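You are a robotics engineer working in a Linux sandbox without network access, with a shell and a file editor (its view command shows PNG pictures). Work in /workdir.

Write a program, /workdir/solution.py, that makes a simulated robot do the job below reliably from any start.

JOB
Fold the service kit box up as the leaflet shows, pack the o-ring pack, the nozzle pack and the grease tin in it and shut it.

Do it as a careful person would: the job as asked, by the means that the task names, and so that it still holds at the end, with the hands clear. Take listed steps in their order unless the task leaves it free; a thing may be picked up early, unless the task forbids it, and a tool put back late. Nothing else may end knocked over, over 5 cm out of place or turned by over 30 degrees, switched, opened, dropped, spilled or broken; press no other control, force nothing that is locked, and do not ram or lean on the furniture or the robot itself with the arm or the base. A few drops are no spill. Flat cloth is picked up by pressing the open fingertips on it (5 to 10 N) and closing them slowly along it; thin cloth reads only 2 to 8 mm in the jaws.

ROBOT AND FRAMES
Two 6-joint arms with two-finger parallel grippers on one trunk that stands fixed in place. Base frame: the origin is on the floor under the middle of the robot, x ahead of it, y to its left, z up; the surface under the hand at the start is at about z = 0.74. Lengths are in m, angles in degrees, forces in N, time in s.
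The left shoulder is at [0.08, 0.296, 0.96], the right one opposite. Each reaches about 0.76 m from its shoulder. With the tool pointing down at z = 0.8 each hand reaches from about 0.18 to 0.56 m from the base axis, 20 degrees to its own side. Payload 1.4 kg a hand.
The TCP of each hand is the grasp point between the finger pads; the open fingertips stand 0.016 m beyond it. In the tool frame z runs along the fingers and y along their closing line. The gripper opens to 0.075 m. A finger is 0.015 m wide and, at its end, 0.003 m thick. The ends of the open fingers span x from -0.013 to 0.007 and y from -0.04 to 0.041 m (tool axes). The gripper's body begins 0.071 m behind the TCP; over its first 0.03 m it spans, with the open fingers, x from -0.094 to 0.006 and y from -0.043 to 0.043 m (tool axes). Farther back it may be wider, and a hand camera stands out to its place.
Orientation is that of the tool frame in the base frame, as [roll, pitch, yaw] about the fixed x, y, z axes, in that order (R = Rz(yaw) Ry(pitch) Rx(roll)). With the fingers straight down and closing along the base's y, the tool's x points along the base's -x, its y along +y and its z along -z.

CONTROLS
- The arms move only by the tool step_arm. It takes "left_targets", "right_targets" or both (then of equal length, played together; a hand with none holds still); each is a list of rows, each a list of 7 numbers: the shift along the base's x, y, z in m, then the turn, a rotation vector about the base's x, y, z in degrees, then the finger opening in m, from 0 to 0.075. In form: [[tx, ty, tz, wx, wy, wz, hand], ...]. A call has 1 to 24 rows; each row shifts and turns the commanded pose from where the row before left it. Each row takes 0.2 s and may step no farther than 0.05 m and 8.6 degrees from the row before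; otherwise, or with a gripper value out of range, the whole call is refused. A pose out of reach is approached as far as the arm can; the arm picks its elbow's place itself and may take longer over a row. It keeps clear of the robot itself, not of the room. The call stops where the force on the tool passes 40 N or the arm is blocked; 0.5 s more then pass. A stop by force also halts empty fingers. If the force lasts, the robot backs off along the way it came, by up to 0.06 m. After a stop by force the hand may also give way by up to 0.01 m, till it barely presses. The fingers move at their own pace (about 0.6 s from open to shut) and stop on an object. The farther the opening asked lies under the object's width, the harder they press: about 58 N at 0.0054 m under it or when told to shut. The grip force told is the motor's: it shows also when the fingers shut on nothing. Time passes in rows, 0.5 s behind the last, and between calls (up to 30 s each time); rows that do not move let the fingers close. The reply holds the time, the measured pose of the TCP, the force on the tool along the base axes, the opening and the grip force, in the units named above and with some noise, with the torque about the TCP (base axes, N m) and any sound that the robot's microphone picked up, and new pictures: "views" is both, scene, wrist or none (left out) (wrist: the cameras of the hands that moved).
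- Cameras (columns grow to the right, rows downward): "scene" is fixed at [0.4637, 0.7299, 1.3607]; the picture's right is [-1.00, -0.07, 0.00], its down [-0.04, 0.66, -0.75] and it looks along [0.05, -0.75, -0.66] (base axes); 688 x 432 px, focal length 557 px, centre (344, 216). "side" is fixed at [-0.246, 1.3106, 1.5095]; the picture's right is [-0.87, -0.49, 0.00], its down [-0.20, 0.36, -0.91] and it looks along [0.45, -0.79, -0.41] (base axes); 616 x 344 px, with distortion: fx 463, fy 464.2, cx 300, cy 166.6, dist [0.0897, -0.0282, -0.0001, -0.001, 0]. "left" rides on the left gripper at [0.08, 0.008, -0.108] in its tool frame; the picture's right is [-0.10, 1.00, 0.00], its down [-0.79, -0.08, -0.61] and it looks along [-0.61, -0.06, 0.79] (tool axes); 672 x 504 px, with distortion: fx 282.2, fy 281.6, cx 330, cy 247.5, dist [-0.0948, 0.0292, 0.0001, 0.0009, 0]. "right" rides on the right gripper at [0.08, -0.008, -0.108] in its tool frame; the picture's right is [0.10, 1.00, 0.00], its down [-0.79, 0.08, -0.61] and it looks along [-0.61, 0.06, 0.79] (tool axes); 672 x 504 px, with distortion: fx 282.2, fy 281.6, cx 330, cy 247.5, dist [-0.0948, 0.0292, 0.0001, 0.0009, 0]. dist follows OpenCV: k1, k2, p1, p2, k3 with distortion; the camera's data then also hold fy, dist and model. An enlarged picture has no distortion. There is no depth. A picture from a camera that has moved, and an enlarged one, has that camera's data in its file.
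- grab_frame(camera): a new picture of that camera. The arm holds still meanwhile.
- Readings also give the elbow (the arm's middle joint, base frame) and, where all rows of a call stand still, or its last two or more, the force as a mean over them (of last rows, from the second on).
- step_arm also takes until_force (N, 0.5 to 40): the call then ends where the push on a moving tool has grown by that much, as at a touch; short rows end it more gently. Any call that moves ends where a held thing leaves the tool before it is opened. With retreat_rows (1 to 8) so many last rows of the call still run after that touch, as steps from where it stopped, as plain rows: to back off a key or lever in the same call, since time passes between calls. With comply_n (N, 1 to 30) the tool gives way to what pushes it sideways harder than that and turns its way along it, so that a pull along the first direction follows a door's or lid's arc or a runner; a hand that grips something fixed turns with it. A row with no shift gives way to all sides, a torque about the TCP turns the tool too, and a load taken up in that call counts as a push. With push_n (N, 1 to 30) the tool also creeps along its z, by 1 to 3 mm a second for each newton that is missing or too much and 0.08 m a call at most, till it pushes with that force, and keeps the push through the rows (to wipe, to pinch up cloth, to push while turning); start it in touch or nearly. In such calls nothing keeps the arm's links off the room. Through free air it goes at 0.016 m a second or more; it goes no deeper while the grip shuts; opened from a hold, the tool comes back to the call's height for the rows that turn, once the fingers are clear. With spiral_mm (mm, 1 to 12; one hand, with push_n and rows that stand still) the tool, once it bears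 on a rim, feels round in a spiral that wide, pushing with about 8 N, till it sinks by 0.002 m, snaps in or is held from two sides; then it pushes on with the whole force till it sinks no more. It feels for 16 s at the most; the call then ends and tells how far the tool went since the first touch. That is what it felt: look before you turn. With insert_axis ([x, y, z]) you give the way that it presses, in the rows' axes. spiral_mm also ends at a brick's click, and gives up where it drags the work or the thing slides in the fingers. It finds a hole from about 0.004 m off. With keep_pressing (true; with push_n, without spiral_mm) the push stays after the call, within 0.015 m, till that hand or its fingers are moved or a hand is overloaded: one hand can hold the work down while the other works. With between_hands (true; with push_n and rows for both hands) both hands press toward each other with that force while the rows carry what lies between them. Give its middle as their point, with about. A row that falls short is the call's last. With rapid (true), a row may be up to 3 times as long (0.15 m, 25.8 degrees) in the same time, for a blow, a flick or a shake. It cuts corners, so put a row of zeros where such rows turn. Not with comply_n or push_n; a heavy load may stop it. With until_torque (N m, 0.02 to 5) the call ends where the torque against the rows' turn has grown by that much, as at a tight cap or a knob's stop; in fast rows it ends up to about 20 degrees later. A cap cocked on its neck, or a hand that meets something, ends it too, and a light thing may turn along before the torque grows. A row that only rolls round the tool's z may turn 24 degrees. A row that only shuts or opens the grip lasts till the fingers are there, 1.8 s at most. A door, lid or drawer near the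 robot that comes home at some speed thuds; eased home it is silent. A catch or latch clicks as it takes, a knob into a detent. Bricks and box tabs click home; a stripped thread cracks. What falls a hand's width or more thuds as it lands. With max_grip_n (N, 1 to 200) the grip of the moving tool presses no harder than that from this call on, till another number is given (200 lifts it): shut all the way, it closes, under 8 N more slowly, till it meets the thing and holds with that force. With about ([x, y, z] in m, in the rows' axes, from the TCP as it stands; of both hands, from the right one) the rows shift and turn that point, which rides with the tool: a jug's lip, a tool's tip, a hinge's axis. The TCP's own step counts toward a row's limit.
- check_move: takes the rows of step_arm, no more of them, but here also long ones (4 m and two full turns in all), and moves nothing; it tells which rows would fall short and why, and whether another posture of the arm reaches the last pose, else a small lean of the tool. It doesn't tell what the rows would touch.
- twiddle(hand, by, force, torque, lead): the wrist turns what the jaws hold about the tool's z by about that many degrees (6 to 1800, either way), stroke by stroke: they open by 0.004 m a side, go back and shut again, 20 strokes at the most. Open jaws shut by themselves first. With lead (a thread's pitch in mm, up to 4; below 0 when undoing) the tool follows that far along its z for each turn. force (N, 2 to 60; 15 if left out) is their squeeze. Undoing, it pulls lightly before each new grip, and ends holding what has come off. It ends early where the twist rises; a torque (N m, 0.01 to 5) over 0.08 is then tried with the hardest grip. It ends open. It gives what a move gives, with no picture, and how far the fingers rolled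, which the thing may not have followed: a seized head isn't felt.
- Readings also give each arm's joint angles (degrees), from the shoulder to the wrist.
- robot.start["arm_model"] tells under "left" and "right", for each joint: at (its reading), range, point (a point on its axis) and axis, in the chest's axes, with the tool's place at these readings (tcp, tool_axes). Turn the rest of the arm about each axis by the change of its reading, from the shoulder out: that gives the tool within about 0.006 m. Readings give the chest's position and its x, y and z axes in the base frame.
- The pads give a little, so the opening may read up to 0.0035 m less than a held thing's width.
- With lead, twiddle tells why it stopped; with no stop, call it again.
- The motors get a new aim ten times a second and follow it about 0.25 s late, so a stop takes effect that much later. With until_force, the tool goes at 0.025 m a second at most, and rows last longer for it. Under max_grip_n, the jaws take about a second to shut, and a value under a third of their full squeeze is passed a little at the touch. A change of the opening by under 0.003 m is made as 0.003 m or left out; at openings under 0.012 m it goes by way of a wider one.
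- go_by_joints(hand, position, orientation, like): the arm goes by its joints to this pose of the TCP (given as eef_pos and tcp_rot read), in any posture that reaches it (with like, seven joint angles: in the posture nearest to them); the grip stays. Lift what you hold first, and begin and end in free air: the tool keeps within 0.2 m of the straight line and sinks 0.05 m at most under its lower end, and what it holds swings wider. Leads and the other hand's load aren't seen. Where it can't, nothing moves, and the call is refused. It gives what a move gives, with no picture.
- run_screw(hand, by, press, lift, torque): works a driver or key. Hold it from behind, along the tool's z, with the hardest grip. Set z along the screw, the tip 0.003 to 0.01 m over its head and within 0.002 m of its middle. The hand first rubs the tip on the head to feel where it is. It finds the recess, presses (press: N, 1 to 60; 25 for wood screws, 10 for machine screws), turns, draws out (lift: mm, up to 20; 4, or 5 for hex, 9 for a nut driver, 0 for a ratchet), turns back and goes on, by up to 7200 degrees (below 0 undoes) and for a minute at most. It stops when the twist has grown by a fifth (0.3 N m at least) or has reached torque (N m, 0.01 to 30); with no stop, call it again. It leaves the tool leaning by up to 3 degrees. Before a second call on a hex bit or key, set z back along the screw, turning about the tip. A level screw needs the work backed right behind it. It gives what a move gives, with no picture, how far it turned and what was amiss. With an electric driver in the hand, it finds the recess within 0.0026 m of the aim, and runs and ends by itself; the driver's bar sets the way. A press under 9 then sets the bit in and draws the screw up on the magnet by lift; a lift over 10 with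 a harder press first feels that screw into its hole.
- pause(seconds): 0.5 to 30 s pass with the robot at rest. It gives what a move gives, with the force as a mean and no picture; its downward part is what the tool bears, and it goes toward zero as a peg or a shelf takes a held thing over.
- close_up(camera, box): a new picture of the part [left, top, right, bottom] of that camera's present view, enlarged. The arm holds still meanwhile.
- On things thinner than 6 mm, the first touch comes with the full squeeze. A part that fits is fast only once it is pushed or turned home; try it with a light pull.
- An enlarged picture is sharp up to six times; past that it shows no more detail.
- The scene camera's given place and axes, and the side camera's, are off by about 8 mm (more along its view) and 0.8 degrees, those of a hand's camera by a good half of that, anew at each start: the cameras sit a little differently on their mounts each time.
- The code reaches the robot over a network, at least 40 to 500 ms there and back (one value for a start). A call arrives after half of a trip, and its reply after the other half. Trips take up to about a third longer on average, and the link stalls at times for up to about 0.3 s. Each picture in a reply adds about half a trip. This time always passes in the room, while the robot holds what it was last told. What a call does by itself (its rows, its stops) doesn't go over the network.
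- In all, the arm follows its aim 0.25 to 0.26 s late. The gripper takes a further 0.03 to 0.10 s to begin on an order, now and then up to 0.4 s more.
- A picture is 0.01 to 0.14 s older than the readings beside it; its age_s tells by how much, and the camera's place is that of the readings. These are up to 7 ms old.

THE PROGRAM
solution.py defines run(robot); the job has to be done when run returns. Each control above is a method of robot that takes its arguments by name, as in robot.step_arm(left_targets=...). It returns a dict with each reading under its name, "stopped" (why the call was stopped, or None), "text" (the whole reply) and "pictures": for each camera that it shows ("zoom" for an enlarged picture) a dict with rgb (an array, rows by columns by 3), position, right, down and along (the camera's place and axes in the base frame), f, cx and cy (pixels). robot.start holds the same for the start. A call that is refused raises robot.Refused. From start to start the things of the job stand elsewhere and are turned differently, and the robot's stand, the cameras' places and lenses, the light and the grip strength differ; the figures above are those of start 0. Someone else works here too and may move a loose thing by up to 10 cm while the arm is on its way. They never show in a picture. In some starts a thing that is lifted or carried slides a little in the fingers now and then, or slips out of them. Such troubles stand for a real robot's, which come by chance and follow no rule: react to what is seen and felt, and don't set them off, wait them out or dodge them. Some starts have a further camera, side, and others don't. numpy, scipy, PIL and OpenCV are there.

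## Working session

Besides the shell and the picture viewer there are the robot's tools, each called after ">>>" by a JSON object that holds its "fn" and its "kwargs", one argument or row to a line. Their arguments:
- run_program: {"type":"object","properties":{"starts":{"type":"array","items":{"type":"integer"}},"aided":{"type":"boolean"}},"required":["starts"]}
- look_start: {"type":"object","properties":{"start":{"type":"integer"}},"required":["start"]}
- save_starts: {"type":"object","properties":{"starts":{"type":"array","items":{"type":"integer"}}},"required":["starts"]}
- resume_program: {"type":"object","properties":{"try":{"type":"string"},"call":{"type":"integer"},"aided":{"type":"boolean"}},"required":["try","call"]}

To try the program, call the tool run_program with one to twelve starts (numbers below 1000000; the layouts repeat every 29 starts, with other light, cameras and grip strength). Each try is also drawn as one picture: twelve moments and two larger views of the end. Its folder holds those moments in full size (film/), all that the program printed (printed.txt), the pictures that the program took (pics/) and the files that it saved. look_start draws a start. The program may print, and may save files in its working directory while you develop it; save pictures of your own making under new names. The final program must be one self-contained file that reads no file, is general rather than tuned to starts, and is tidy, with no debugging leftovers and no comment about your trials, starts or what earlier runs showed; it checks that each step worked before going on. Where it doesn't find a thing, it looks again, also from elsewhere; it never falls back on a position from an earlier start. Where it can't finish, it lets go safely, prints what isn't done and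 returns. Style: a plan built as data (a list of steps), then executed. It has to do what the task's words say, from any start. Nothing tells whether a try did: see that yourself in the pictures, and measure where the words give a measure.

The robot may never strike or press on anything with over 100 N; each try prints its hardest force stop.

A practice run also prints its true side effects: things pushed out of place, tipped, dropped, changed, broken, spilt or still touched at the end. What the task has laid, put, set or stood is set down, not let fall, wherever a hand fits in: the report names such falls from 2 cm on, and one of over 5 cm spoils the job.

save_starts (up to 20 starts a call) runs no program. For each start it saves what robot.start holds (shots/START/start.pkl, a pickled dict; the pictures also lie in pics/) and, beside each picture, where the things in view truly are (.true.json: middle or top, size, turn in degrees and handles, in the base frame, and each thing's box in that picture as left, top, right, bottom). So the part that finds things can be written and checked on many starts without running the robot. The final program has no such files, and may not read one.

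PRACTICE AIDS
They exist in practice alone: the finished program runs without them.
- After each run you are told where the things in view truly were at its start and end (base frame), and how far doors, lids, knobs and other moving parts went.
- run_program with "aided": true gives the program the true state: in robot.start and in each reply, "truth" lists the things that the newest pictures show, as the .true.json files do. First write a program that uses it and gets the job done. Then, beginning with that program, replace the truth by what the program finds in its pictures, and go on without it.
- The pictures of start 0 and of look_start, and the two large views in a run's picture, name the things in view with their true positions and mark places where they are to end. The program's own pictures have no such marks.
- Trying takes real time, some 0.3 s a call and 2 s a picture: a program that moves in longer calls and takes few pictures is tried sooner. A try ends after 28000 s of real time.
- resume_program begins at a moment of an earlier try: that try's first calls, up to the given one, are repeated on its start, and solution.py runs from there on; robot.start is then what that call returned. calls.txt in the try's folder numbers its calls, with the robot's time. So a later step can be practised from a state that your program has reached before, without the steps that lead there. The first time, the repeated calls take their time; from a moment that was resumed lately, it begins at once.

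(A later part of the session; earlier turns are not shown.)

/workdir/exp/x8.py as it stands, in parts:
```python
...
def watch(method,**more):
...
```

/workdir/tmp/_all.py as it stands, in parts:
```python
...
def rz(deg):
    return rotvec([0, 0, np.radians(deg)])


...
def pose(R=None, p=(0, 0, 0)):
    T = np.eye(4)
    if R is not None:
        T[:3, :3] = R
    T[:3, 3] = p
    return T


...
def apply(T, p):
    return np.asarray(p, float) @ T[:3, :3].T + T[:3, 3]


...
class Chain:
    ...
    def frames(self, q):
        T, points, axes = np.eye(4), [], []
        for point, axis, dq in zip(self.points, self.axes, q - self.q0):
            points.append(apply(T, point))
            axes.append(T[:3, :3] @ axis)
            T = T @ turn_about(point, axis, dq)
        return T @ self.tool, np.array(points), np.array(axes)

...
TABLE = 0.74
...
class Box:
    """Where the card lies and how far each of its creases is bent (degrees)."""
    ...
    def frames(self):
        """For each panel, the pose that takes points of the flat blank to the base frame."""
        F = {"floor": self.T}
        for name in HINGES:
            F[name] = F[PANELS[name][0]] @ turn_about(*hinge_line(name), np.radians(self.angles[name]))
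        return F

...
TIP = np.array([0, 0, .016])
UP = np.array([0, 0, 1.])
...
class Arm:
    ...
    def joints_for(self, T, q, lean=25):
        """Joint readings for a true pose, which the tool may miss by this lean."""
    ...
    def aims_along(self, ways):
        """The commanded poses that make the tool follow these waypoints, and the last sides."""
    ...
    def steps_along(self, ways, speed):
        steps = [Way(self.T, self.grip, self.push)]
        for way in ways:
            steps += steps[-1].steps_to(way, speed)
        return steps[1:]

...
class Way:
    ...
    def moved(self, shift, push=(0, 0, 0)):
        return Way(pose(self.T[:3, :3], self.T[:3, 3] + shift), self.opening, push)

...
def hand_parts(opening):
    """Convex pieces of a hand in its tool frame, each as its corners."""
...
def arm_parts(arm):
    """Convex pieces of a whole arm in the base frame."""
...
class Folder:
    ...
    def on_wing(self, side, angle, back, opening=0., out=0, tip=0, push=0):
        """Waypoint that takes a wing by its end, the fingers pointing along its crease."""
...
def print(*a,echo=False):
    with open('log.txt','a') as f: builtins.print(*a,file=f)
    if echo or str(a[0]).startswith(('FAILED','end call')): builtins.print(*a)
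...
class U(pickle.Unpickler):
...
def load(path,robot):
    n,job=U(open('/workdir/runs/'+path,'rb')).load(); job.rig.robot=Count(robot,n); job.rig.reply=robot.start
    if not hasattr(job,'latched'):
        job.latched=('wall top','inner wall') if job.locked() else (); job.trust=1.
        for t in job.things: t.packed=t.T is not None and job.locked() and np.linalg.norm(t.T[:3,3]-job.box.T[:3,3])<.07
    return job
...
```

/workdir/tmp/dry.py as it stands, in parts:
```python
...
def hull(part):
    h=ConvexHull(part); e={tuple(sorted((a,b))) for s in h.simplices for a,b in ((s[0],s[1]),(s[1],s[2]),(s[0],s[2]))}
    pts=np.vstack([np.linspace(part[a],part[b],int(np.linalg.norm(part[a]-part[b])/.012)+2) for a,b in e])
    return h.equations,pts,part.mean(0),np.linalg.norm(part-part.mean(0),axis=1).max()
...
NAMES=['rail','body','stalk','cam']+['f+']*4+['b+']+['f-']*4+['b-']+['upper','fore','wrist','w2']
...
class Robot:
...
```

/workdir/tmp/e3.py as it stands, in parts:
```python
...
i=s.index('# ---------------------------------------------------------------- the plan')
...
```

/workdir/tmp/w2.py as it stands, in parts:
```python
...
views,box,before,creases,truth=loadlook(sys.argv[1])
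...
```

```bash
cd /workdir; ls runs/088_start4/film; python3 -c "
import pickle,numpy as np
s=pickle.load(open('shots/4/start.pkl','rb'))
print(s.keys()); print(s['chest position'],s['chest axes'])
print(s['arm_model']['right'])
"
```

```text
00_0s.png
01_42s.png
02_81s.png
03_138s.png
04_196s.png
05_311s.png
06_434s.png
07_677s.png
08_791s.png
09_978s.png
10_1143s.png
11_1366s.png
dict_keys(['stopped', 'text', 'time_s', 'left_eef_pos', 'left_tcp_rot', 'left_contact_force', 'left_ft_torque', 'left_opening', 'left_grip_force', 'left_joint angles', 'left_elbow', 'right_eef_pos', 'right_tcp_rot', 'right_contact_force', 'right_ft_torque', 'right_opening', 'right_grip_force', 'right_joint angles', 'right_elbow', 'chest position', 'chest axes', 'pictures', 'arm_model'])
[0.0, 0.0, 0.96] [[1.0, 0.0, 0.0], [0.0, 1.0, 0.0], [0.0, 0.0, 1.0]]
{'at': [23.68, 3.66, 0.0, 93.32, 82.44, 88.81, 23.16], 'range': [[-148.0, 173.0], [-88.0, 118.0], [0.0, 0.0], [2.0, 175.0], [-88.0, 88.0], [2.0, 178.0], [-118.0, 118.0]], 'point': [[0.06, -0.3, -0.0409], [0.0783, -0.2919, 0.0], [0.0783, -0.2919, 0.0], [0.0938, -0.2852, 0.2635], [0.3231, -0.1846, 0.2932], [0.36, -0.1684, 0.2196], [0.3239, -0.1835, 0.184]], 'axis': [[0.0, 0.0, 1.0], [-0.4017, 0.9158, 0.0], [0.0, 0.0, 0.0], [-0.4017, 0.9158, 0.0], [-0.4017, 0.9158, 0.0], [-0.9157, -0.4017, -0.0101], [0.001, 0.023, -0.9997]], 'slides': [False, False, False, False, False, False, False], 'tcp': [0.28, -0.1809, 0.0529], 'tool_axes': [[-1.0, -0.0092, -0.0012], [-0.0092, 0.9997, 0.023], [0.001, 0.023, -0.9997]]}
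```

```bash
cd /workdir; cat tmp/lib.py; grep -h "robot's body" runs/061_start4/log.txt | cut -c1-200; cat > tmp/g1.py <<'E'
from dry import *
for s in (1,3,4,6,9,10,14,15,16,18):
    n,job=U(open(f'/workdir/runs/088_start{s}/ck_18.pkl' if s!=4 else f'/workdir/runs/088_start4/ck_17.pkl','rb')).load(); job.rig.robot=Robot()
    job.box=Box(pose(rz(-90),(.40,.138,TABLE)),job.box.angles|{'back wall':31,'right wing':0,'tuck':0})
    a=job.arms['right']
    back,now,angle=31,0,27
    lag = apply(job.on_wing('right', now, back).T, TIP) - apply(job.on_wing('right', angle, back).T, TIP)
    w=job.on_wing('right',angle+14,back,.065,42,0).moved(lag)
    for way in a.steps_along([w.moved(UP*.03),w],.1): a.q=a.joints_for(way.T,a.q)
    a.opening=.065
    T,P,Ax=a.chain.frames(a.q)
    print(s,'q',np.degrees(a.q),'off',np.degrees(a.offsets),'tip',apply(T,TIP)*1000, 'true',apply(w.T,TIP)*1000)
    if s==4:
        print(P*1000)
        for nme,p in zip(NAMES,arm_parts(a)): 
            ss=hull(p)[1]; d=np.hypot(np.maximum(ss[:,0]-.145,0),np.maximum(ss[:,2]-.83,0)); print(nme,round(d.min()*1000),ss[d.argmin()]*1000)
E
cd tmp; python3 g1.py
```

```text
import sys,os,glob,json
_src=''.join(open('/workdir/'+f).read() for f in ['src/kin.py','src/card.py','src/vision.py','src/motion.py','src/body.py','src/track.py','src/find.py','src/work.py','src/task.py','exp/dev.py'])
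open('/workdir/tmp/_all.py','w').write(_src)
sys.path.insert(0,'/workdir/tmp')
from _all import *
from builtins import print
sys.modules['_all'].print=lambda *a,**k:print(*a)
  call 662 ["right hand out of reach, approached as far as the arm can: row 3 (row 3: the arm would meet the robot's body; short by 0.004 m and 1.0 degrees)"]
1 q [ 26.8  -4.5 158.8  -9.1  51.9 -94.9] off [ 1.3  0.2  0.4 -4.7 -1.2  3.4] tip [294.8 -94.1 829.8] true [293.8 -83.6 840.7]
3 q [ 28.1  -5.6 159.1 -10.7  49.8 -91.6] off [ 0.2  0.4  0.5 -2.   1.1 -0.5] tip [289.  -82.9 838.4] true [293.8 -83.4 841. ]
4 q [ 28.4  -5.7 160.2 -12.8  48.5 -94.4] off [-0.3  0.4  0.3 -1.2  1.6  2.5] tip [286.  -77.8 841.6] true [293.8 -84.4 839.6]
[[  60.  -300.   919.1]
 [  77.6 -290.4  960. ]
 [  54.4 -303.1 1222.7]
 [ 194.7 -227.1 1027.5]
 [ 262.4 -190.5  993.9]
 [ 238.4 -177.   948.7]]
rail 80 [ 187.9 -132.1  898. ]
body 111 [ 202.2 -152.1  924.8]
stalk 139 [ 256.1 -184.   912.7]
cam 177 [ 317.2 -234.8  869.2]
f+ 111 [ 256.  -103.4  832.2]
f+ 98 [ 241.3 -109.9  845.5]
f+ 81 [ 220.6 -116.2  859.4]
f+ 68 [ 189.7 -118.6  881.2]
b+ 66 [ 178.6 -112.4  887.1]
f- 163 [301.5 -76.4 877.3]
f- 157 [289.1 -81.6 892.8]
f- 152 [272.9 -85.1 911.3]
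f- 148 [246.6 -84.9 937.7]
b- 143 [234.2 -79.3 942.2]
upper 81 [  79.5 -290.8  911.2]
fore 161 [ 195.6 -228.2  983. ]
wrist 158 [ 195.6 -228.2  980. ]
w2 118 [ 216.5 -178.9  924. ]
6 q [ 27.2  -5.6 159.4 -10.6  53.  -90.7] off [ 0.7  0.6  0.3 -2.3 -2.3 -1.5] tip [296.7 -94.4 833. ] true [293.8 -83.3 841.2]
9 q [ 28.8  -7.1 159.6 -15.1  49.6 -91.5] off [-0.2  0.1 -0.1  3.6  1.5 -0.4] tip [297.8 -72.7 855.4] true [293.8 -83.8 840.6]
10 q [ 26.7  -4.4 159.   -8.4  52.5 -97.1] off [ 0.8 -0.2 -0.2 -4.3 -1.9  4.2] tip [293.6 -96.6 826.9] true [293.8 -83.6 840.9]
14 q [ 29.8  -6.5 159.2 -13.1  51.4 -91.4] off [-0.9  0.3  0.8  1.1 -0.3 -0.7] tip [293.9 -74.7 847.2] true [293.8 -83.2 841.5]
15 q [ 28.1  -5.1 158.5 -11.6  52.1 -94.1] off [ 0.4 -0.1  0.8 -1.4 -0.8  2.1] tip [300.1 -83.9 840.1] true [293.8 -83.3 841.3]
16 q [ 29.7  -6.6 159.3 -13.2  53.9 -89.6] off [-0.9 -0.   0.5  1.2 -2.9 -2.2] tip [298.5 -80.9 844.2] true [293.8 -83.7 840.7]
18 q [ 27.4  -5.4 159.3 -17.3  50.3 -91.8] off [-0.3  0.1  1.3  4.  -0.6 -1.1] tip [309.7 -77.5 853.9] true [293.8 -84.7 839.2]
```

View /workdir/runs/088_start4/film.png

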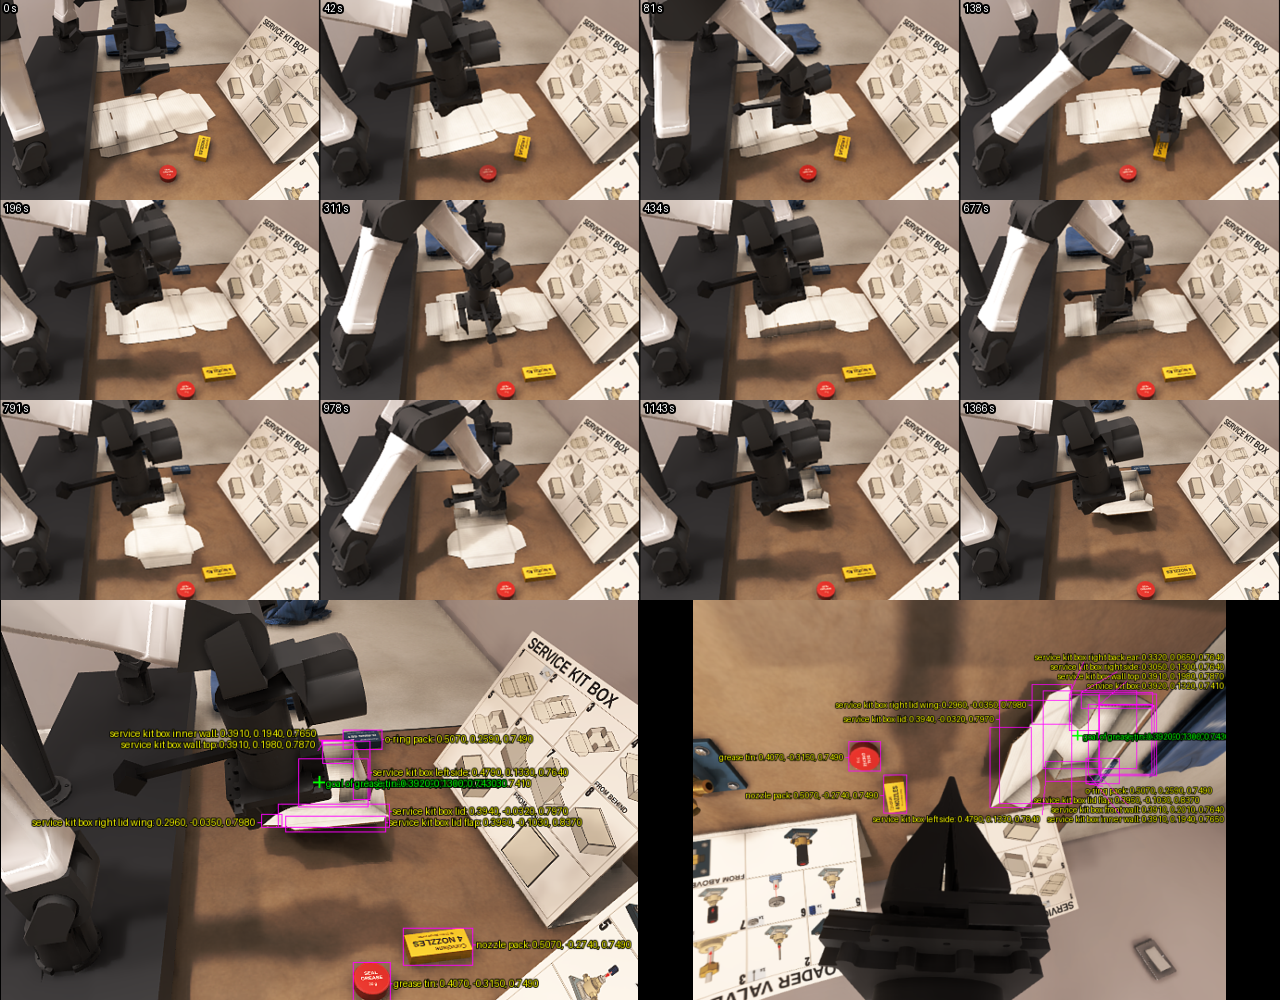

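```bash
cd /workdir; cat > tmp/g1.py <<'E'
from dry import *
for s in (1,3,4,6,9,10,14,15,16,18):
    n,job=U(open(f'/workdir/runs/088_start{s}/ck_18.pkl' if s!=4 else f'/workdir/runs/088_start4/ck_17.pkl','rb')).load(); job.rig.robot=Robot()
    job.box=Box(pose(rz(-90),(.40,.138,TABLE)),job.box.angles|{'back wall':31,'right wing':0,'tuck':0})
    a=job.arms['right']
    back,now,angle=31,0,27
    lag = apply(job.on_wing('right', now, back).T, TIP) - apply(job.on_wing('right', angle, back).T, TIP)
    w=job.on_wing('right',angle+14,back,.065,42,0).moved(lag)
    for way in a.steps_along([w.moved(UP*.03),w],.1): a.q=a.joints_for(way.T,a.q)
    w=job.on_wing('right',angle,back,.065,0,0).moved(lag)
    aims,_=a.aims_along(a.steps_along([w],.1))
    out=[]
    for aim in aims:
        best=[]
        for nme,p in zip(NAMES,hand_parts(.065)): 
            ss=hull(apply(aim,p))[1]; d=np.hypot(np.maximum(ss[:,0]-.145,0),np.maximum(ss[:,2]-.83,0)); best.append((round(d.min()*1000),nme,(ss[d.argmin()]*1000).round().tolist()))
        out.append(min(best))
    print(s,out)
E
cd tmp; python3 g1.py; grep -n "robot's body" -B3 ../runs/088_start{1,3}/log.txt | cut -c1-200
```

```text
1 [(40, 'b+', [175.0, -115.0, 857.0]), (30, 'b+', [173.0, -110.0, 840.0]), (24, 'b+', [169.0, -120.0, 836.0])]
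3 [(44, 'b+', [170.0, -107.0, 866.0]), (29, 'b+', [167.0, -102.0, 849.0]), (21, 'b+', [165.0, -96.0, 832.0])]
4 [(40, 'b+', [166.0, -108.0, 864.0]), (25, 'b+', [164.0, -103.0, 847.0]), (17, 'b+', [161.0, -105.0, 836.0])]
6 [(44, 'b+', [176.0, -110.0, 862.0]), (32, 'b+', [174.0, -104.0, 845.0]), (26, 'b+', [170.0, -107.0, 835.0])]
9 [(53, 'b+', [175.0, -100.0, 874.0]), (39, 'b+', [172.0, -94.0, 858.0]), (28, 'b+', [171.0, -88.0, 841.0])]
10 [(37, 'b+', [173.0, -119.0, 853.0]), (28, 'b+', [172.0, -114.0, 836.0]), (23, 'b+', [168.0, -124.0, 833.0])]
14 [(48, 'b+', [172.0, -100.0, 869.0]), (33, 'b+', [170.0, -94.0, 852.0]), (24, 'b+', [168.0, -88.0, 836.0])]
15 [(46, 'b+', [178.0, -107.0, 862.0]), (35, 'b+', [176.0, -102.0, 845.0]), (28, 'b+', [171.0, -112.0, 840.0])]
16 [(49, 'b+', [176.0, -100.0, 868.0]), (35, 'b+', [173.0, -94.0, 852.0]), (27, 'b+', [169.0, -96.0, 841.0])]
18 [(57, 'b+', [185.0, -101.0, 870.0]), (45, 'b+', [183.0, -94.0, 854.0]), (36, 'b+', [179.0, -96.0, 843.0])]
../runs/088_start1/log.txt-57-[17] fold the right wing call 535 real1419
../runs/088_start1/log.txt-58-  > bring the right wing within reach
../runs/088_start1/log.txt-59-  look546 cpu0.6 t1163 trust0.92 box[399.5 139.9] -90.5 FW=91 WT=86 IW=93 BW=31 LS=89 LFE=83 LBE=87 LW=87 RS=90 RFE=91 RBE=88 || off[ -0.5 -14.9] -1.8 true: WT=81 IW=98 L
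../runs/088_start1/log.txt:60:  call 557 ["right hand out of reach, approached as far as the arm can: row 1 (row 1: the arm would meet the robot's body; short by 0.007 m and 2.0 degrees)"]
../runs/088_start1/log.txt-61-Trouble while trying to fold the right wing: a hand fell short of its way
../runs/088_start1/log.txt:62:  call 562 ["right hand out of reach, approached as far as the arm can: row 1 (row 1: the arm would meet the robot's body; short by 0.007 m and 0.0 degrees)"]
--
../runs/088_start3/log.txt-67-[17] fold the right wing call 602 real1483
../runs/088_start3/log.txt-68-  > bring the right wing within reach
../runs/088_start3/log.txt-69-  look617 cpu0.6 t1208 trust0.90 box[399.9 141.7] -89.8 FW=90 WT=87 IW=93 BW=31 LS=89 LFE=93 LBE=90 LW=87 RS=90 RFE=94 RBE=88 || off[-6.9  0.3] -0.2 true: RFE=90 WT=90 IW
../runs/088_start3/log.txt:70:  call 628 ["right hand out of reach, approached as far as the arm can: row 3 (row 3: the arm would meet the robot's body; short by 0.008 m and 3.0 degrees)"]
../runs/088_start3/log.txt-71-Trouble while trying to fold the right wing: a hand fell short of its way
../runs/088_start3/log.txt-72-  look641 cpu1.9 t1249 trust0.90 box[400.6 140. ] -89.8 FW=90 WT=87 IW=93 BW=31 LS=89 LFE=93 LBE=90 LW=87 RS=89 RFE=94 RBE=87 || off[-6.6  1. ] -0.2 true: RFE=90 WT=90 IW
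../runs/088_start3/log.txt:73:  call 653 ["right hand out of reach, approached as far as the arm can: row 3 (row 3: the arm would meet the robot's body; short by 0.004 m and 1.0 degrees)"]
```

```bash
cd /workdir; grep -E "look(429|461|578|650)" runs/088_start13/log.txt; sed -n 461,580p runs/088_start13/calls.txt | awk '{printf "%s:%s:%s ", $1,$2,substr($4,1,1)}'; echo; for s in 1 3 4 6 9 10 14 15 16 18; do grep -B1 "^\[15\]" runs/088_start$s/log.txt | head -1 | sed 's/.*box/box/' ; done; cat runs/088_start13/printed.txt | head -30
```

```text
  look429 cpu1.4 t940 trust0.93 box[382.8  45.1] -91.0 FW=15 LS=83 LFE=94 LBE=89 RS=84 RFE=88 RBE=88 || off[2.2 6.9] 1.6 true:  !o-r[-4.2  3.1] 1 m0.68 tilt0 !noz[8.8 3.1] 2 m0.82 tilt0 !gre[8.8 1.1] 0 m0.77 tilt0
  look461 cpu1.8 t1016 trust0.93 box[385.7  47.3] -90.9 FW=11 WT=67 LS=83 LFE=93 LBE=88 RS=84 RFE=88 RBE=87 || off[2.3 6.7] 1.5 true:  !o-r[-4.3  3.3] 1 m0.30 tilt0 !noz[8.7 3.3] 1 m0.83 tilt0 !gre[8.7 2.3] 0 m0.80 tilt0
  look578x3 cpu14.0 t1202 trust0.79 box[390.1  61.5] -91.0 FW=13 WT=54 IW=78 LS=73 LFE=99 LBE=88 RS=79 RFE=88 RBE=85 || off[2.9 7.5] 1.6 true: RFE=94 WT=155 IW=23 RS=72 RBE=89 !o-r[-1.9  6.5] 2 m0.51 tilt0 !noz[7.1 1.5] 1 m0.68 tilt0 !gre[ 7.1 -0.5] 0 m0.72 tilt0
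  look650 cpu1.3 t1320 trust0.75 box[394.7  55.4] -91.3 FW=47 WT=88 IW=93 LS=67 LFE=100 LBE=90 RS=79 RFE=89 RBE=85 || off[2.3 6.6] 1.3 true: RFE=107 WT=107 IW=74 RS=66 LFE=108 RBE=89 !o-r[-4.3  4.4] 1 m0.55 tilt0 !noz[8.7 3.4] 1 m0.84 tilt0 !gre[8.7 1.4] 0 m0.78 tilt0
461:1017.1:c 462:1022.5:s 463:1024.4:s 464:1025.6:s 465:1028.3:s 466:1031.1:s 467:1032.6:s 468:1033.8:s 469:1035.0:s 470:1038.9:s 471:1040.0:s 472:1041.2:s 473:1042.3:s 474:1044.5:s 475:1047.3:s 476:1049.2:s 477:1050.8:s 478:1053.0:s 479:1054.3:s 480:1055.6:s 481:1057.8:s 482:1059.2:s 483:1060.6:s 484:1062.1:s 485:1063.5:s 486:1064.8:s 487:1066.4:s 488:1067.7:s 489:1068.9:s 490:1070.2:s 491:1071.6:s 492:1073.0:s 493:1074.5:s 494:1076.1:s 495:1077.7:s 496:1079.6:s 497:1081.6:s 498:1083.5:s 499:1090.5:s 500:1092.4:s 501:1094.4:s 502:1095.5:s 503:1098.2:s 504:1099.6:s 505:1101.7:s 506:1103.8:s 507:1105.0:s 508:1106.1:s 509:1108.1:s 510:1109.7:s 511:1111.7:s 512:1113.0:s 513:1114.2:s 514:1115.3:s 515:1116.7:s 516:1118.6:s 517:1119.7:s 518:1120.9:s 519:1122.0:s 520:1124.0:s 521:1125.4:s 522:1126.9:s 523:1128.1:s 524:1129.2:s 525:1130.4:s 526:1131.6:s 527:1132.9:s 528:1134.9:s 529:1136.0:s 530:1137.2:s 531:1138.5:s 532:1140.5:s 533:1141.8:s 534:1143.4:s 535:1144.5:s 536:1145.7:s 537:1146.8:s 538:1148.0:s 539:1149.3:s 540:1151.3:s 541:1152.5:s 542:1153.7:s 543:1154.8:s 544:1156.8:s 545:1158.1:s 546:1159.7:s 547:1160.8:s 548:1161.9:s 549:1163.1:s 550:1164.2:s 551:1165.6:s 552:1167.5:s 553:1168.6:s 554:1169.8:s 555:1171.0:s 556:1172.9:s 557:1174.2:s 558:1176.3:s 559:1177.5:s 560:1178.6:s 561:1179.8:s 562:1180.9:s 563:1182.3:s 564:1186.1:s 565:1187.1:g 566:1188.2:s 567:1189.2:g 568:1190.4:s 569:1190.6:c 570:1191.0:c 571:1191.4:c 572:1193.9:c 573:1194.3:c 574:1194.6:c 575:1202.4:s 576:1202.7:c 577:1203.1:c 578:1203.5:c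 579:1213.2:s 580:1215.2:s 
box[383.9  43.6] -90.1 FW=16 WT=61 LS=83 LFE=81 LBE=87 RS=83 RFE=91 RBE=88 || off[ -2.9 -13.6] -1.6 true: WT=58 LFE=89 !o-r[ 3.9 -3.4] -2 m0.67 tilt0 !noz[-11.1  -2.4] -2 m0.84 tilt0 !gre[-11.1  -0.4] 0 m0.87 tilt0
box[385.1  45.6] -89.1 FW=14 WT=66 LS=83 LFE=89 LBE=89 RS=83 RFE=86 RBE=89 || off[-6.1  0.4] 0.3 true: 
box[387.2  46.7] -90.2 FW=19 WT=58 LS=83 LFE=95 LBE=88 RS=83 RFE=90 RBE=88 || off[-10.2   4.3] 0.8 true: IW=1 !o-r[-4.8  2.7] 0 m0.60 tilt0 !noz[4.2 2.7] 1 m0.81 tilt0 !gre[4.2 1.7] 0 m0.68 tilt0
box[384.1  44.7] -89.0 FW=13 WT=64 LS=84 LFE=90 LBE=87 RS=84 RFE=91 RBE=88 || off[ 3.9 -9.7] -1.5 true:  !o-r[ 3.1 -4.3] -2 m0.54 tilt0 !noz[-10.9  -1.3] -2 m0.88 tilt0 !gre[-9.9  0.7] 0 m0.83 tilt0
box[383.1  43.3] -90.1 FW=17 WT=59 LS=83 LFE=83 LBE=87 RS=84 RFE=92 RBE=89 || off[6.9 6.7] 0.6 true: LFE=88 !o-r[-3.9  3.3] 1 m0.61 tilt0 !noz[3.1 5.3] 1 m0.67 tilt0 !gre[3.1 4.3] 0 m0.81 tilt0
box[382.2  46.2] -90.6 FW=12 WT=65 LS=83 LFE=94 LBE=90 RS=83 RFE=89 RBE=89 || off[ -6.2 -11.2] -1.7 true:  !o-r[ 6.2 -3.8] 0 m0.63 tilt0 !noz[-10.8  -1.8] -2 m0.82 tilt0 !gre[-11.8   0.2] 0 m0.88 tilt0
box[385.  42.] -90.2 FW=18 WT=59 LS=83 LFE=90 LBE=88 RS=83 RFE=93 RBE=88 || off[-1.  7.] 0.8 true:  !o-r[-5.  3.] 1 m0.61 tilt0 !noz[4. 3.] 1 m0.77 tilt0 !gre[5. 2.] 0 m0.86 tilt0
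box[384.8  45.8] -90.1 FW=13 WT=64 LS=83 LFE=91 LBE=87 RS=81 RFE=87 RBE=88 || off[ 3.2 -6.8] -0.5 true:  !noz[-5.2  0.8] -1 m0.83 tilt0 !gre[-4.2  2.8] 0 m0.88 tilt0
box[384.2  45.3] -90.3 FW=12 WT=66 LS=83 LFE=92 LBE=88 RS=82 RFE=88 RBE=87 || off[ 3.8 -0.3] 0.3 true: 
box[381.   45.1] -90.2 FW=18 WT=59 LS=83 LFE=89 LBE=87 RS=84 RFE=90 RBE=88 || off[17.  -0.1] 0.2 true: IW=1
FAILED lock the front wall cannot lock the front wall
```

```bash
cd /workdir/tmp; python3 - <<'E'
import cv2,numpy as np
ims=[cv2.imread(f'/workdir/runs/088_start13/look_{n}.jpg') for n in ('0461','0578','0650')]
cv2.imwrite('a.png',np.vstack(ims))
print([i.shape for i in ims])
E
```

```text
[(376, 1800, 3), (376, 1800, 3), (376, 1800, 3)]
```

View /workdir/tmp/a.png

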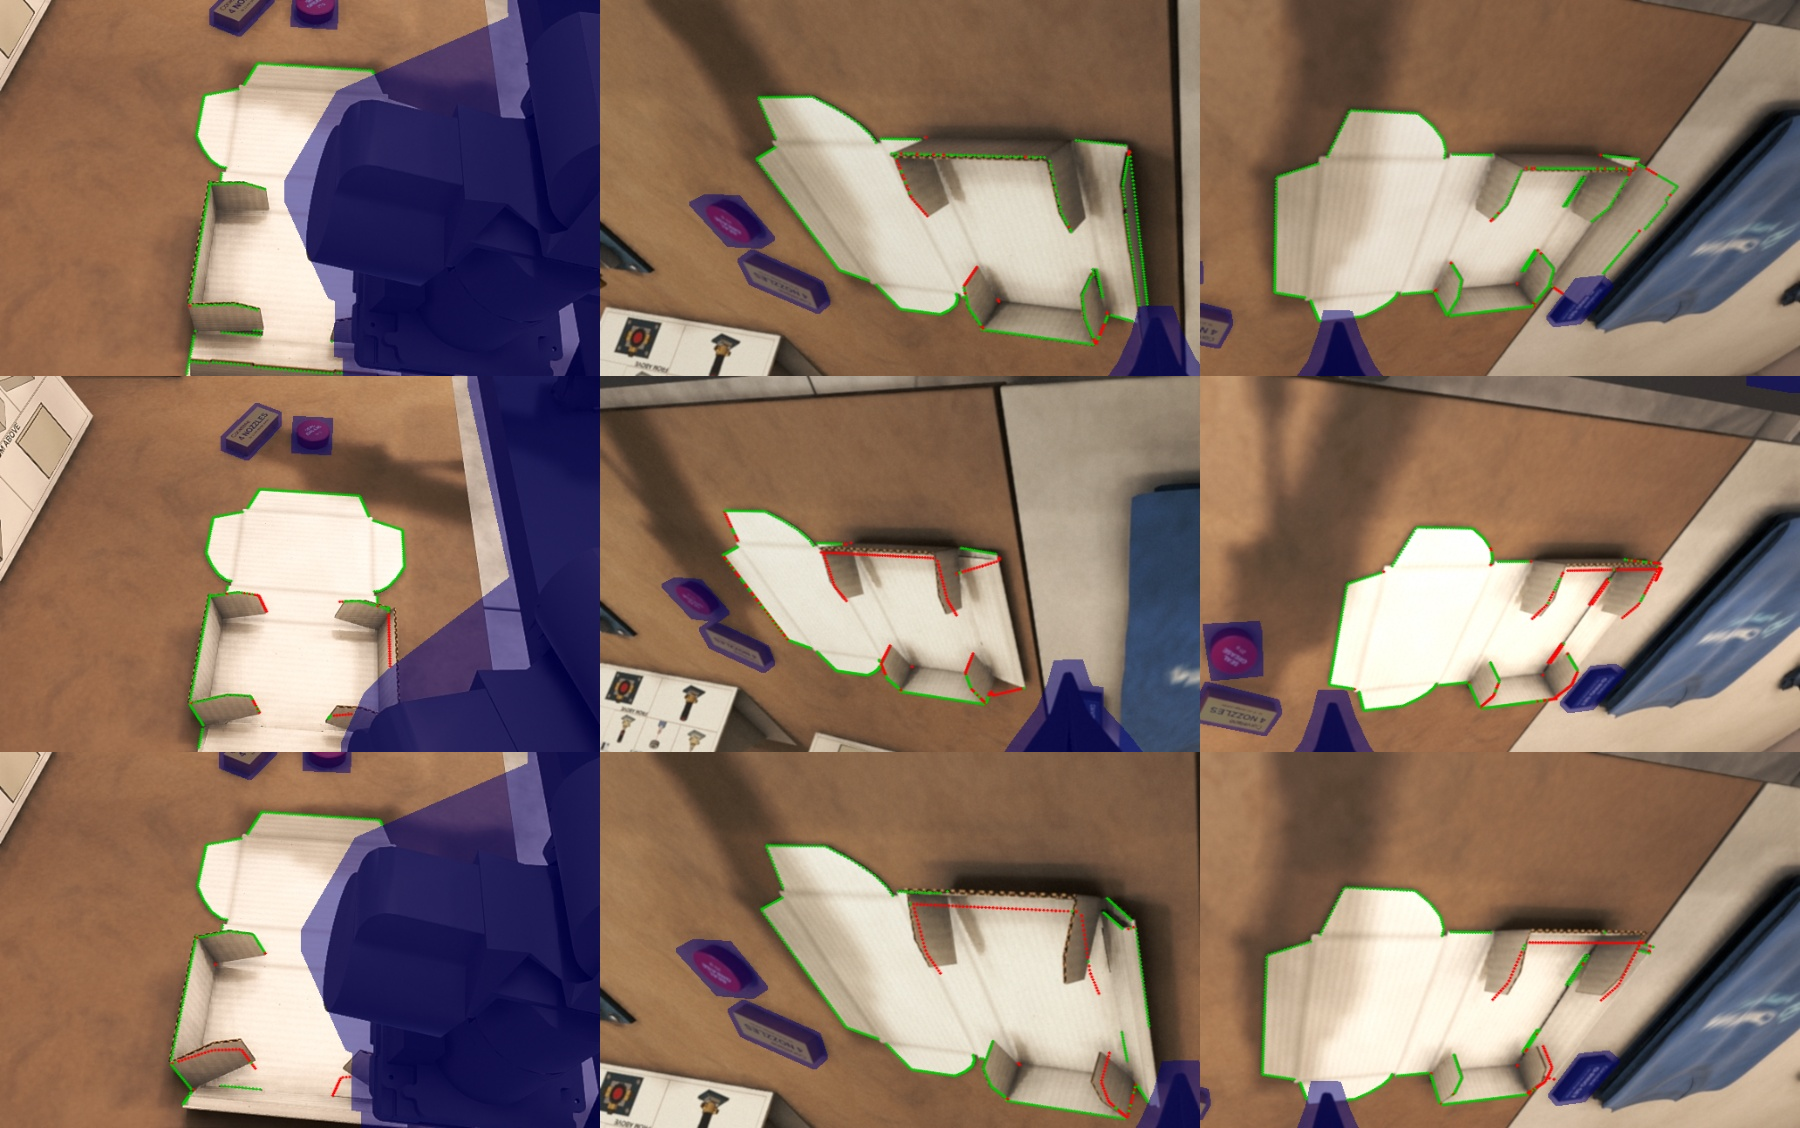

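```bash
cd /workdir; cat exp/x8.py; cat exp/x9.py; cat build.sh; cat src/card.py
```

```text
_mv=Rig.move; ON=[None]; LAST=[0]
WATCH=dict(method='shut',angles=('lid','tuck','back wall'),hands=HANDS,finger={'left':0,'right':1},cam='scene',step=3.5)
def line(job,force=False):
    W=WATCH; r=job.rig.robot; r.fresh={}; r.grab_frame(camera=W['cam']); p=true_place(job); ta=truth_angles(r.fresh.values())
    out=(' '.join(f'{h[0]}{job.tip(h,W["finger"][h]).round()}'+(f'F{(job.frame[:3,:3].T@load_of(job.arms[h])).round()[1:]} o{job.arms[h].opening*1000:.0f}' if len(W['hands'])==1 else '') for h in W['hands']),' '.join(f'{abbr(k)}={ta[k]:.0f}' for k in W['angles'] if k in ta),f'b{((p[0]-job.box.T[:3,3])*1000).round()} {p[1]:.0f} t{p[2]}' if p else '')
    key=np.r_[job.tip('left'),job.tip('right'),[ta.get(k,0) for k in W['angles']]]
    if force or np.abs(key-LAST[0]).max()>W['step']: print(r.n,*out); LAST[0]=key
def mv(rig,paths,*a,**k):
    _mv(rig,paths,*a,**k)
    if ON[0]: line(ON[0])
Rig.move=mv
def watch(method,**more):
    WATCH.update(more); inner=getattr(Job,method)
    def outer(job,*a):
        ON[0]=job
        try: inner(job,*a)
        except Trouble as e: print('Trouble',e)
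        finally: ON[0]=None
        raise SystemExit
    setattr(Job,method,outer)
_run=run
def run(robot):
    try: _run(robot)
    except SystemExit: pass
watch('lock_front',angles=('front wall','wall top','inner wall'),hands=['left'],finger={'left':-1},step=2.5)
FROM='068_start13/ck_15.pkl'
#!/bin/bash
cd /workdir; cat src/kin.py src/card.py src/vision.py src/motion.py src/body.py src/track.py src/find.py src/work.py src/task.py "$@" > solution.py; python3 -c "import runpy; runpy.run_path('solution.py')['run']" && echo built


# ---------------------------------------------------------------- the card
# Box frame: origin on the table under the middle of the floor, x from the front wall to the
# lid, y to the left, z up. Outlines are those of the flat blank, in mm.

TABLE = 0.74
CARD = 0.003


def mirrored(points):
    return [(x, -y) for x, y in points[::-1]]


def both_halves(points):
    return points + mirrored(points)


def card_panels():
    """name: (parent, a point of the hinge, hinge axis, outline clockwise from above)."""
    panels = {
        "floor": (None, None, None, both_halves([(-69.1, 86.5), (69.1, 86.5)])),
        "front wall": ("floor", (-69.1, 0), (0, 1), both_halves([(-114.8, 87.9), (-69.1, 87.9)])),
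        "wall top": ("front wall", (-114, 0), (0, 1), both_halves([(-120.9, 83.9), (-114, 83.9)])),
        "inner wall": ("wall top", (-120.9, 0), (0, 1), both_halves(
            [(-163.8, 31.3), (-166.8, 32.8), (-166.8, 63.7), (-163.8, 65.2), (-163.8, 80.9), (-120.9, 83.9)])),
        "back wall": ("floor", (69.1, 0), (0, -1), both_halves([(69.1, 86.7), (114.9, 86.7)])),
        "lid": ("back wall", (114, 0), (0, -1), both_halves([(114, 83), (243.6, 83)])),
        "tuck": ("lid", (242.6, 0), (0, -1), both_halves([(242.6, 77.9), (280.4, 65.8)])),
    }
    for hand, s in zip(HANDS, (1, -1)):
        for name, parent, point, axis, outline in (
                ("side", "floor", (0, 86.5), (s, 0), [(-66.3, 86.5), (-66.3, 131.8), (66.3, 131.8), (66.3, 86.5)]),
                ("front ear", hand + " side", (-65.7, 110), (0, 1),
                 [(-65.7, 89.8), (-124.3, 89.8), (-124.3, 119.7), (-104.1, 129.8), (-65.7, 129.8)]),
                ("back ear", hand + " side", (65.7, 110), (0, -1),
                 [(65.7, 129.8), (98.7, 129.9), (119.1, 119.8), (119.1, 89.8), (65.7, 89.8)]),
                ("wing", "lid", (178, 82), (s, 0),
                 [(121, 82), (122.4, 89.8), (129.8, 99.9), (144.2, 110.4), (161.7, 119.4), (222.5, 119.4), (237, 82)])):
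            panels[f"{hand} {name}"] = (parent, (point[0], s * point[1]), axis, outline if s > 0 else mirrored(outline))
    return panels


PANELS = card_panels()
HINGES = [name for name in PANELS if name != "floor"]
SLOT = [(-60, 29.4), (-60, 65.2), (-64.5, 65.2), (-64.5, 29.4)]


def hinge_line(name):
    _, point, axis, _ = PANELS[name]
    return np.array([point[0] / 1000, point[1] / 1000, CARD / 2]), np.array([axis[0], axis[1], 0.])


class Box:
    """Where the card lies and how far each of its creases is bent (degrees)."""

    def __init__(self, T, angles=None):
        self.T = T
        self.angles = dict.fromkeys(HINGES, 0.) | (angles or {})

    def bent(self, angles, still="floor"):
        """The card with other angles, one panel staying where it is."""
        box = Box(self.T, self.angles | angles)
        if still != "floor":
            box.T = self.frames()[still] @ inv(box.frames()[still]) @ box.T
        return box

    def frames(self):
        """For each panel, the pose that takes points of the flat blank to the base frame."""
        F = {"floor": self.T}
        for name in HINGES:
            F[name] = F[PANELS[name][0]] @ turn_about(*hinge_line(name), np.radians(self.angles[name]))
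        return F

    def at(self, x, y, z, panel="floor"):
        """A point given in mm on the flat blank, carried along by a panel."""
        return apply(self.T if panel == "floor" else self.frames()[panel], np.array([x, y, z]) / 1000)
```

```bash
cd /workdir; cat > exp/x9.py <<'E'
_run2=run
def run(robot):
    global FROM
    t=robot.start['time_s']
    if t>900:
        FROM='088_start13/ck_15.pkl'; watch('lock_front',angles=('front wall','wall top','inner wall','left front ear','right front ear'),hands=['left'],finger={'left':-1},step=2.5)
    else:
        FROM='088_start17/ck_4.pkl' if t>270 else '088_start13/ck_4.pkl'; watch('lift_right_side',angles=('right side','left side'),hands=['left'],finger={'left':1},step=1)
    _run2(robot)
E
sed -n 161p runs/088_start13/calls.txt; sed -n 218p runs/088_start17/calls.txt; ./build.sh exp/dev.py exp/x8.py exp/x9.py
```

```text
161 239.7 s close_up
218 290.4 s close_up
built
```

>>> {"fn": "resume_program", "kwargs": {
  "try": "088_start17",
  "call": 218,
  "aided": true
}}

```text
start 17: the program ran to its end; ended at 375 s after 67 calls; force stops 0; side effects: none; picture: runs/089_start17/film.png
truly, at the start (base frame, m): service kit box middle [0.289, 0.004, 0.741], turned -76.0 degrees; o-ring pack middle [0.425, 0.3, 0.749], turned -10.0 degrees; service kit box inside top [0.29, 0.004, 0.743], turned -76.0 degrees; nozzle pack middle [0.481, -0.155, 0.749], turned 37.0 degrees; grease tin middle [0.331, -0.24, 0.749], turned -154.0 degrees; service kit box left back ear middle [0.352, 0.131, 0.741], turned to 0.0 degrees (shut 90.0, open 0.0); service kit box left side middle [0.263, 0.11, 0.741], turned to 0.0 degrees (shut 90.0, open 0.0); service kit box right side middle [0.314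, -0.102, 0.741], turned to 0.0 degrees (shut 90.0, open 0.0); service kit box back wall middle [0.378, 0.025, 0.741], turned to -0.0 degrees (shut 90.0, open 0.0); service kit box left lid wing middle [0.441, 0.142, 0.741], turned to 0.0 degrees (shut 90.0, open 0.0); service kit box right back ear middle [0.403, -0.081, 0.741], turned to 0.0 degrees (shut 90.0, open 0.0); service kit box left front ear middle [0.171, 0.088, 0.741], turned to -0.0 degrees (shut 90.0, open 0.0); service kit box right front ear middle [0.223, -0.124, 0.741], turned to -0.0 degrees (shut 90.0, open 0.0); service kit box lid middle [0.462, 0.046, 0.741], turned to -0.0 degrees (shut 90.0, open 0.0); service kit box front wall middle [0.199, -0.018, 0.741], turned to -0.0 degrees (shut 90.0, open 0.0); service kit box wall top middle [0.174, -0.024, 0.741], turned to -0.0 degrees (shut 90.0, open 0.0)
truly, at the end (base frame, m): service kit box middle [0.367, 0.007, 0.742], turned -86.0 degrees; o-ring pack middle [0.515, 0.262, 0.749], turned 1.0 degrees; service kit box inside top [0.369, 0.008, 0.743], turned -86.0 degrees; nozzle pack middle [0.52, -0.264, 0.749], turned 1.0 degrees; grease tin middle [0.41, -0.315, 0.749], turned -153.0 degrees; service kit box right side middle [0.374, -0.102, 0.742], turned to -0.0 degrees (shut 90.0, open 0.0); service kit box left side middle [0.36, 0.116, 0.742], turned to -0.0 degrees (shut 90.0, open 0.0); service kit box right front ear middle [0.28, -0.107, 0.742], turned to 0.3 degrees (shut 90.0, open 0.0); service kit box right back ear middle [0.465, -0.096, 0.742], turned to 0.8 degrees (shut 90.0, open 0.0); service kit box left back ear middle [0.451, 0.122, 0.742], turned to 0.3 degrees (shut 90.0, open 0.0); service kit box left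 front ear middle [0.266, 0.11, 0.742], turned to 0.4 degrees (shut 90.0, open 0.0); service kit box front wall middle [0.276, 0.002, 0.742], turned to 0.0 degrees (shut 90.0, open 0.0); service kit box back wall middle [0.459, 0.013, 0.742], turned to -0.0 degrees (shut 90.0, open 0.0); service kit box wall top middle [0.25, 0.0, 0.742], turned to -0.0 degrees (shut 90.0, open 0.0); service kit box right lid wing middle [0.554, -0.08, 0.742], turned to 0.0 degrees (shut 90.0, open 0.0); service kit box inner wall middle [0.225, -0.002, 0.742], turned to -0.0 degrees (shut 90.0, open 0.0)
truly, parts that move: service kit box left back ear turns from 90 (shut) to 0 (open) degrees: 0 at the start, 0 to 0.3 on the way, 0.3 at the end; service kit box left side turns from 90 (shut) to 0 (open) degrees: 0 at the start, 0 to 0 on the way, -0 at the end; service kit box right side turns from 90 (shut) to 0 (open) degrees: 0 at the start, -0.1 to 0 on the way, -0 at the end; service kit box back wall turns from 90 (shut) to 0 (open) degrees: -0 at the start, -0 to -0 on the way, -0 at the end; service kit box left lid wing turns from 90 (shut) to 0 (open) degrees: 0 at the start, 0 to 0 on the way, 0 at the end; service kit box right back ear turns from 90 (shut) to 0 (open) degrees: 0 at the start, 0 to 0.9 on the way, 0.8 at the end; service kit box left front ear turns from 90 (shut) to 0 (open) degrees: -0 at the start, -0 to 0.4 on the way, 0.4 at the end; service kit box right front ear turns from 90 (shut) to 0 (open) degrees: -0 at the start, -0 to 0.3 on the way, 0.3 at the end
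resumed 088_start17/ck_4.pkl
```

>>> {"fn": "resume_program", "kwargs": {
  "try": "088_start13",
  "call": 461,
  "aided": true
}}

```text
start 13: the program ran to its end; ended at 1218 s after 181 calls; force stops 2, the hardest at 40 N; side effects: kit mailer is still touched; picture: runs/090_start13/film.png
truly, at the start (base frame, m): service kit box middle [0.378, -0.095, 0.741], turned -67.0 degrees; o-ring pack middle [0.3, 0.073, 0.749], turned 3.0 degrees; service kit box inside top [0.379, -0.094, 0.743], turned -67.0 degrees; nozzle pack middle [0.654, -0.296, 0.749], turned -116.0 degrees; grease tin middle [0.498, -0.255, 0.749], turned -84.0 degrees; service kit box right front ear middle [0.334, -0.232, 0.741], turned to -0.0 degrees (shut 90.0, open 0.0); service kit box left front ear middle [0.248, -0.032, 0.741], turned to -0.0 degrees (shut 90.0, open 0.0); service kit box left side middle [0.334, 0.006, 0.741], turned to 0.0 degrees (shut 90.0, open 0.0); service kit box wall top middle [0.27, -0.141, 0.741], turned to -0.0 degrees (shut 90.0, open 0.0); service kit box inner wall middle [0.246, -0.151, 0.741], turned to 0.0 degrees (shut 90.0, open 0.0); service kit box front wall middle [0.293, -0.131, 0.741], turned to -0.0 degrees (shut 90.0, open 0.0); service kit box right side middle [0.421, -0.195, 0.741], turned to 0.0 degrees (shut 90.0, open 0.0); service kit box left back ear middle [0.418, 0.042, 0.741], turned to 0.0 degrees (shut 90.0, open 0.0); service kit box back wall middle [0.462, -0.058, 0.741], turned to -0.0 degrees (shut 90.0, open 0.0); service kit box right back ear middle [0.505, -0.158, 0.741], turned to 0.0 degrees (shut 90.0, open 0.0); service kit box left lid wing middle [0.505, 0.068, 0.741], turned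 to 0.0 degrees (shut 90.0, open 0.0)
truly, at the end (base frame, m): service kit box middle [0.392, 0.068, 0.741], turned -179.0 degrees; o-ring pack middle [0.52, 0.263, 0.749], turned 1.0 degrees; service kit box inside top [0.392, 0.067, 0.743], turned -179.0 degrees; nozzle pack middle [0.481, -0.325, 0.749], turned -116.0 degrees; grease tin middle [0.395, -0.325, 0.749], turned -130.0 degrees; service kit box inner wall middle [0.391, 0.151, 0.752], turned to 21.9 degrees (shut 90.0, open 0.0); service kit box front wall middle [0.391, 0.158, 0.75], turned to 22.8 degrees (shut 90.0, open 0.0); service kit box back wall middle [0.393, -0.023, 0.741], turned to 0.0 degrees (shut 90.0, open 0.0); service kit box wall top middle [0.391, 0.175, 0.759], turned to 155.2 degrees (shut 90.0, open 0.0); service kit box right front ear middle [0.324, 0.131, 0.772], turned to 94.8 degrees (shut 90.0, open 0.0); service kit box right back ear middle [0.323, 0.001, 0.771], turned to 89.3 degrees (shut 90.0, open 0.0); service kit box left front ear middle [0.458, 0.126, 0.77], turned to 107.5 degrees (shut 90.0, open 0.0); service kit box left back ear middle [0.461, 0.001, 0.77], turned to 85.1 degrees (shut 90.0, open 0.0); service kit box right side middle [0.298, 0.067, 0.763], turned to 70.2 degrees (shut 90.0, open 0.0); service kit box left side middle [0.485, 0.069, 0.763], turned to 74.5 degrees (shut 90.0, open 0.0); service kit box lid middle [0.394, -0.11, 0.741], turned to -0.0 degrees (shut 90.0, open 0.0)
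truly, parts that move: service kit box right front ear turns from 90 (shut) to 0 (open) degrees: -0 at the start, -7.5 to 157.4 on the way, 94.8 at the end; service kit box left front ear turns from 90 (shut) to 0 (open) degrees: -0 at the start, -7.3 to 160.4 on the way, 107.5 at the end; service kit box left side turns from 90 (shut) to 0 (open) degrees: 0 at the start, -0.1 to 139.8 on the way, 74.5 at the end; service kit box wall top turns from 90 (shut) to 0 (open) degrees: -0 at the start, -1 to 157.2 on the way, 155.2 at the end; service kit box inner wall turns from 90 (shut) to 0 (open) degrees: 0 at the start, -1 to 23 on the way, 21.9 at the end; service kit box front wall turns from 90 (shut) to 0 (open) degrees: -0 at the start, -0.1 to 88 on the way, 22.8 at the end; service kit box right side turns from 90 (shut) to 0 (open) degrees: 0 at the start, -0.1 to 139.8 on the way, 70.2 at the end; service kit box left back ear turns from 90 (shut) to 0 (open) degrees: 0 at the start, -7.6 to 152.8 on the way, 85.1 at the end
resumed 088_start13/ck_15.pkl
```

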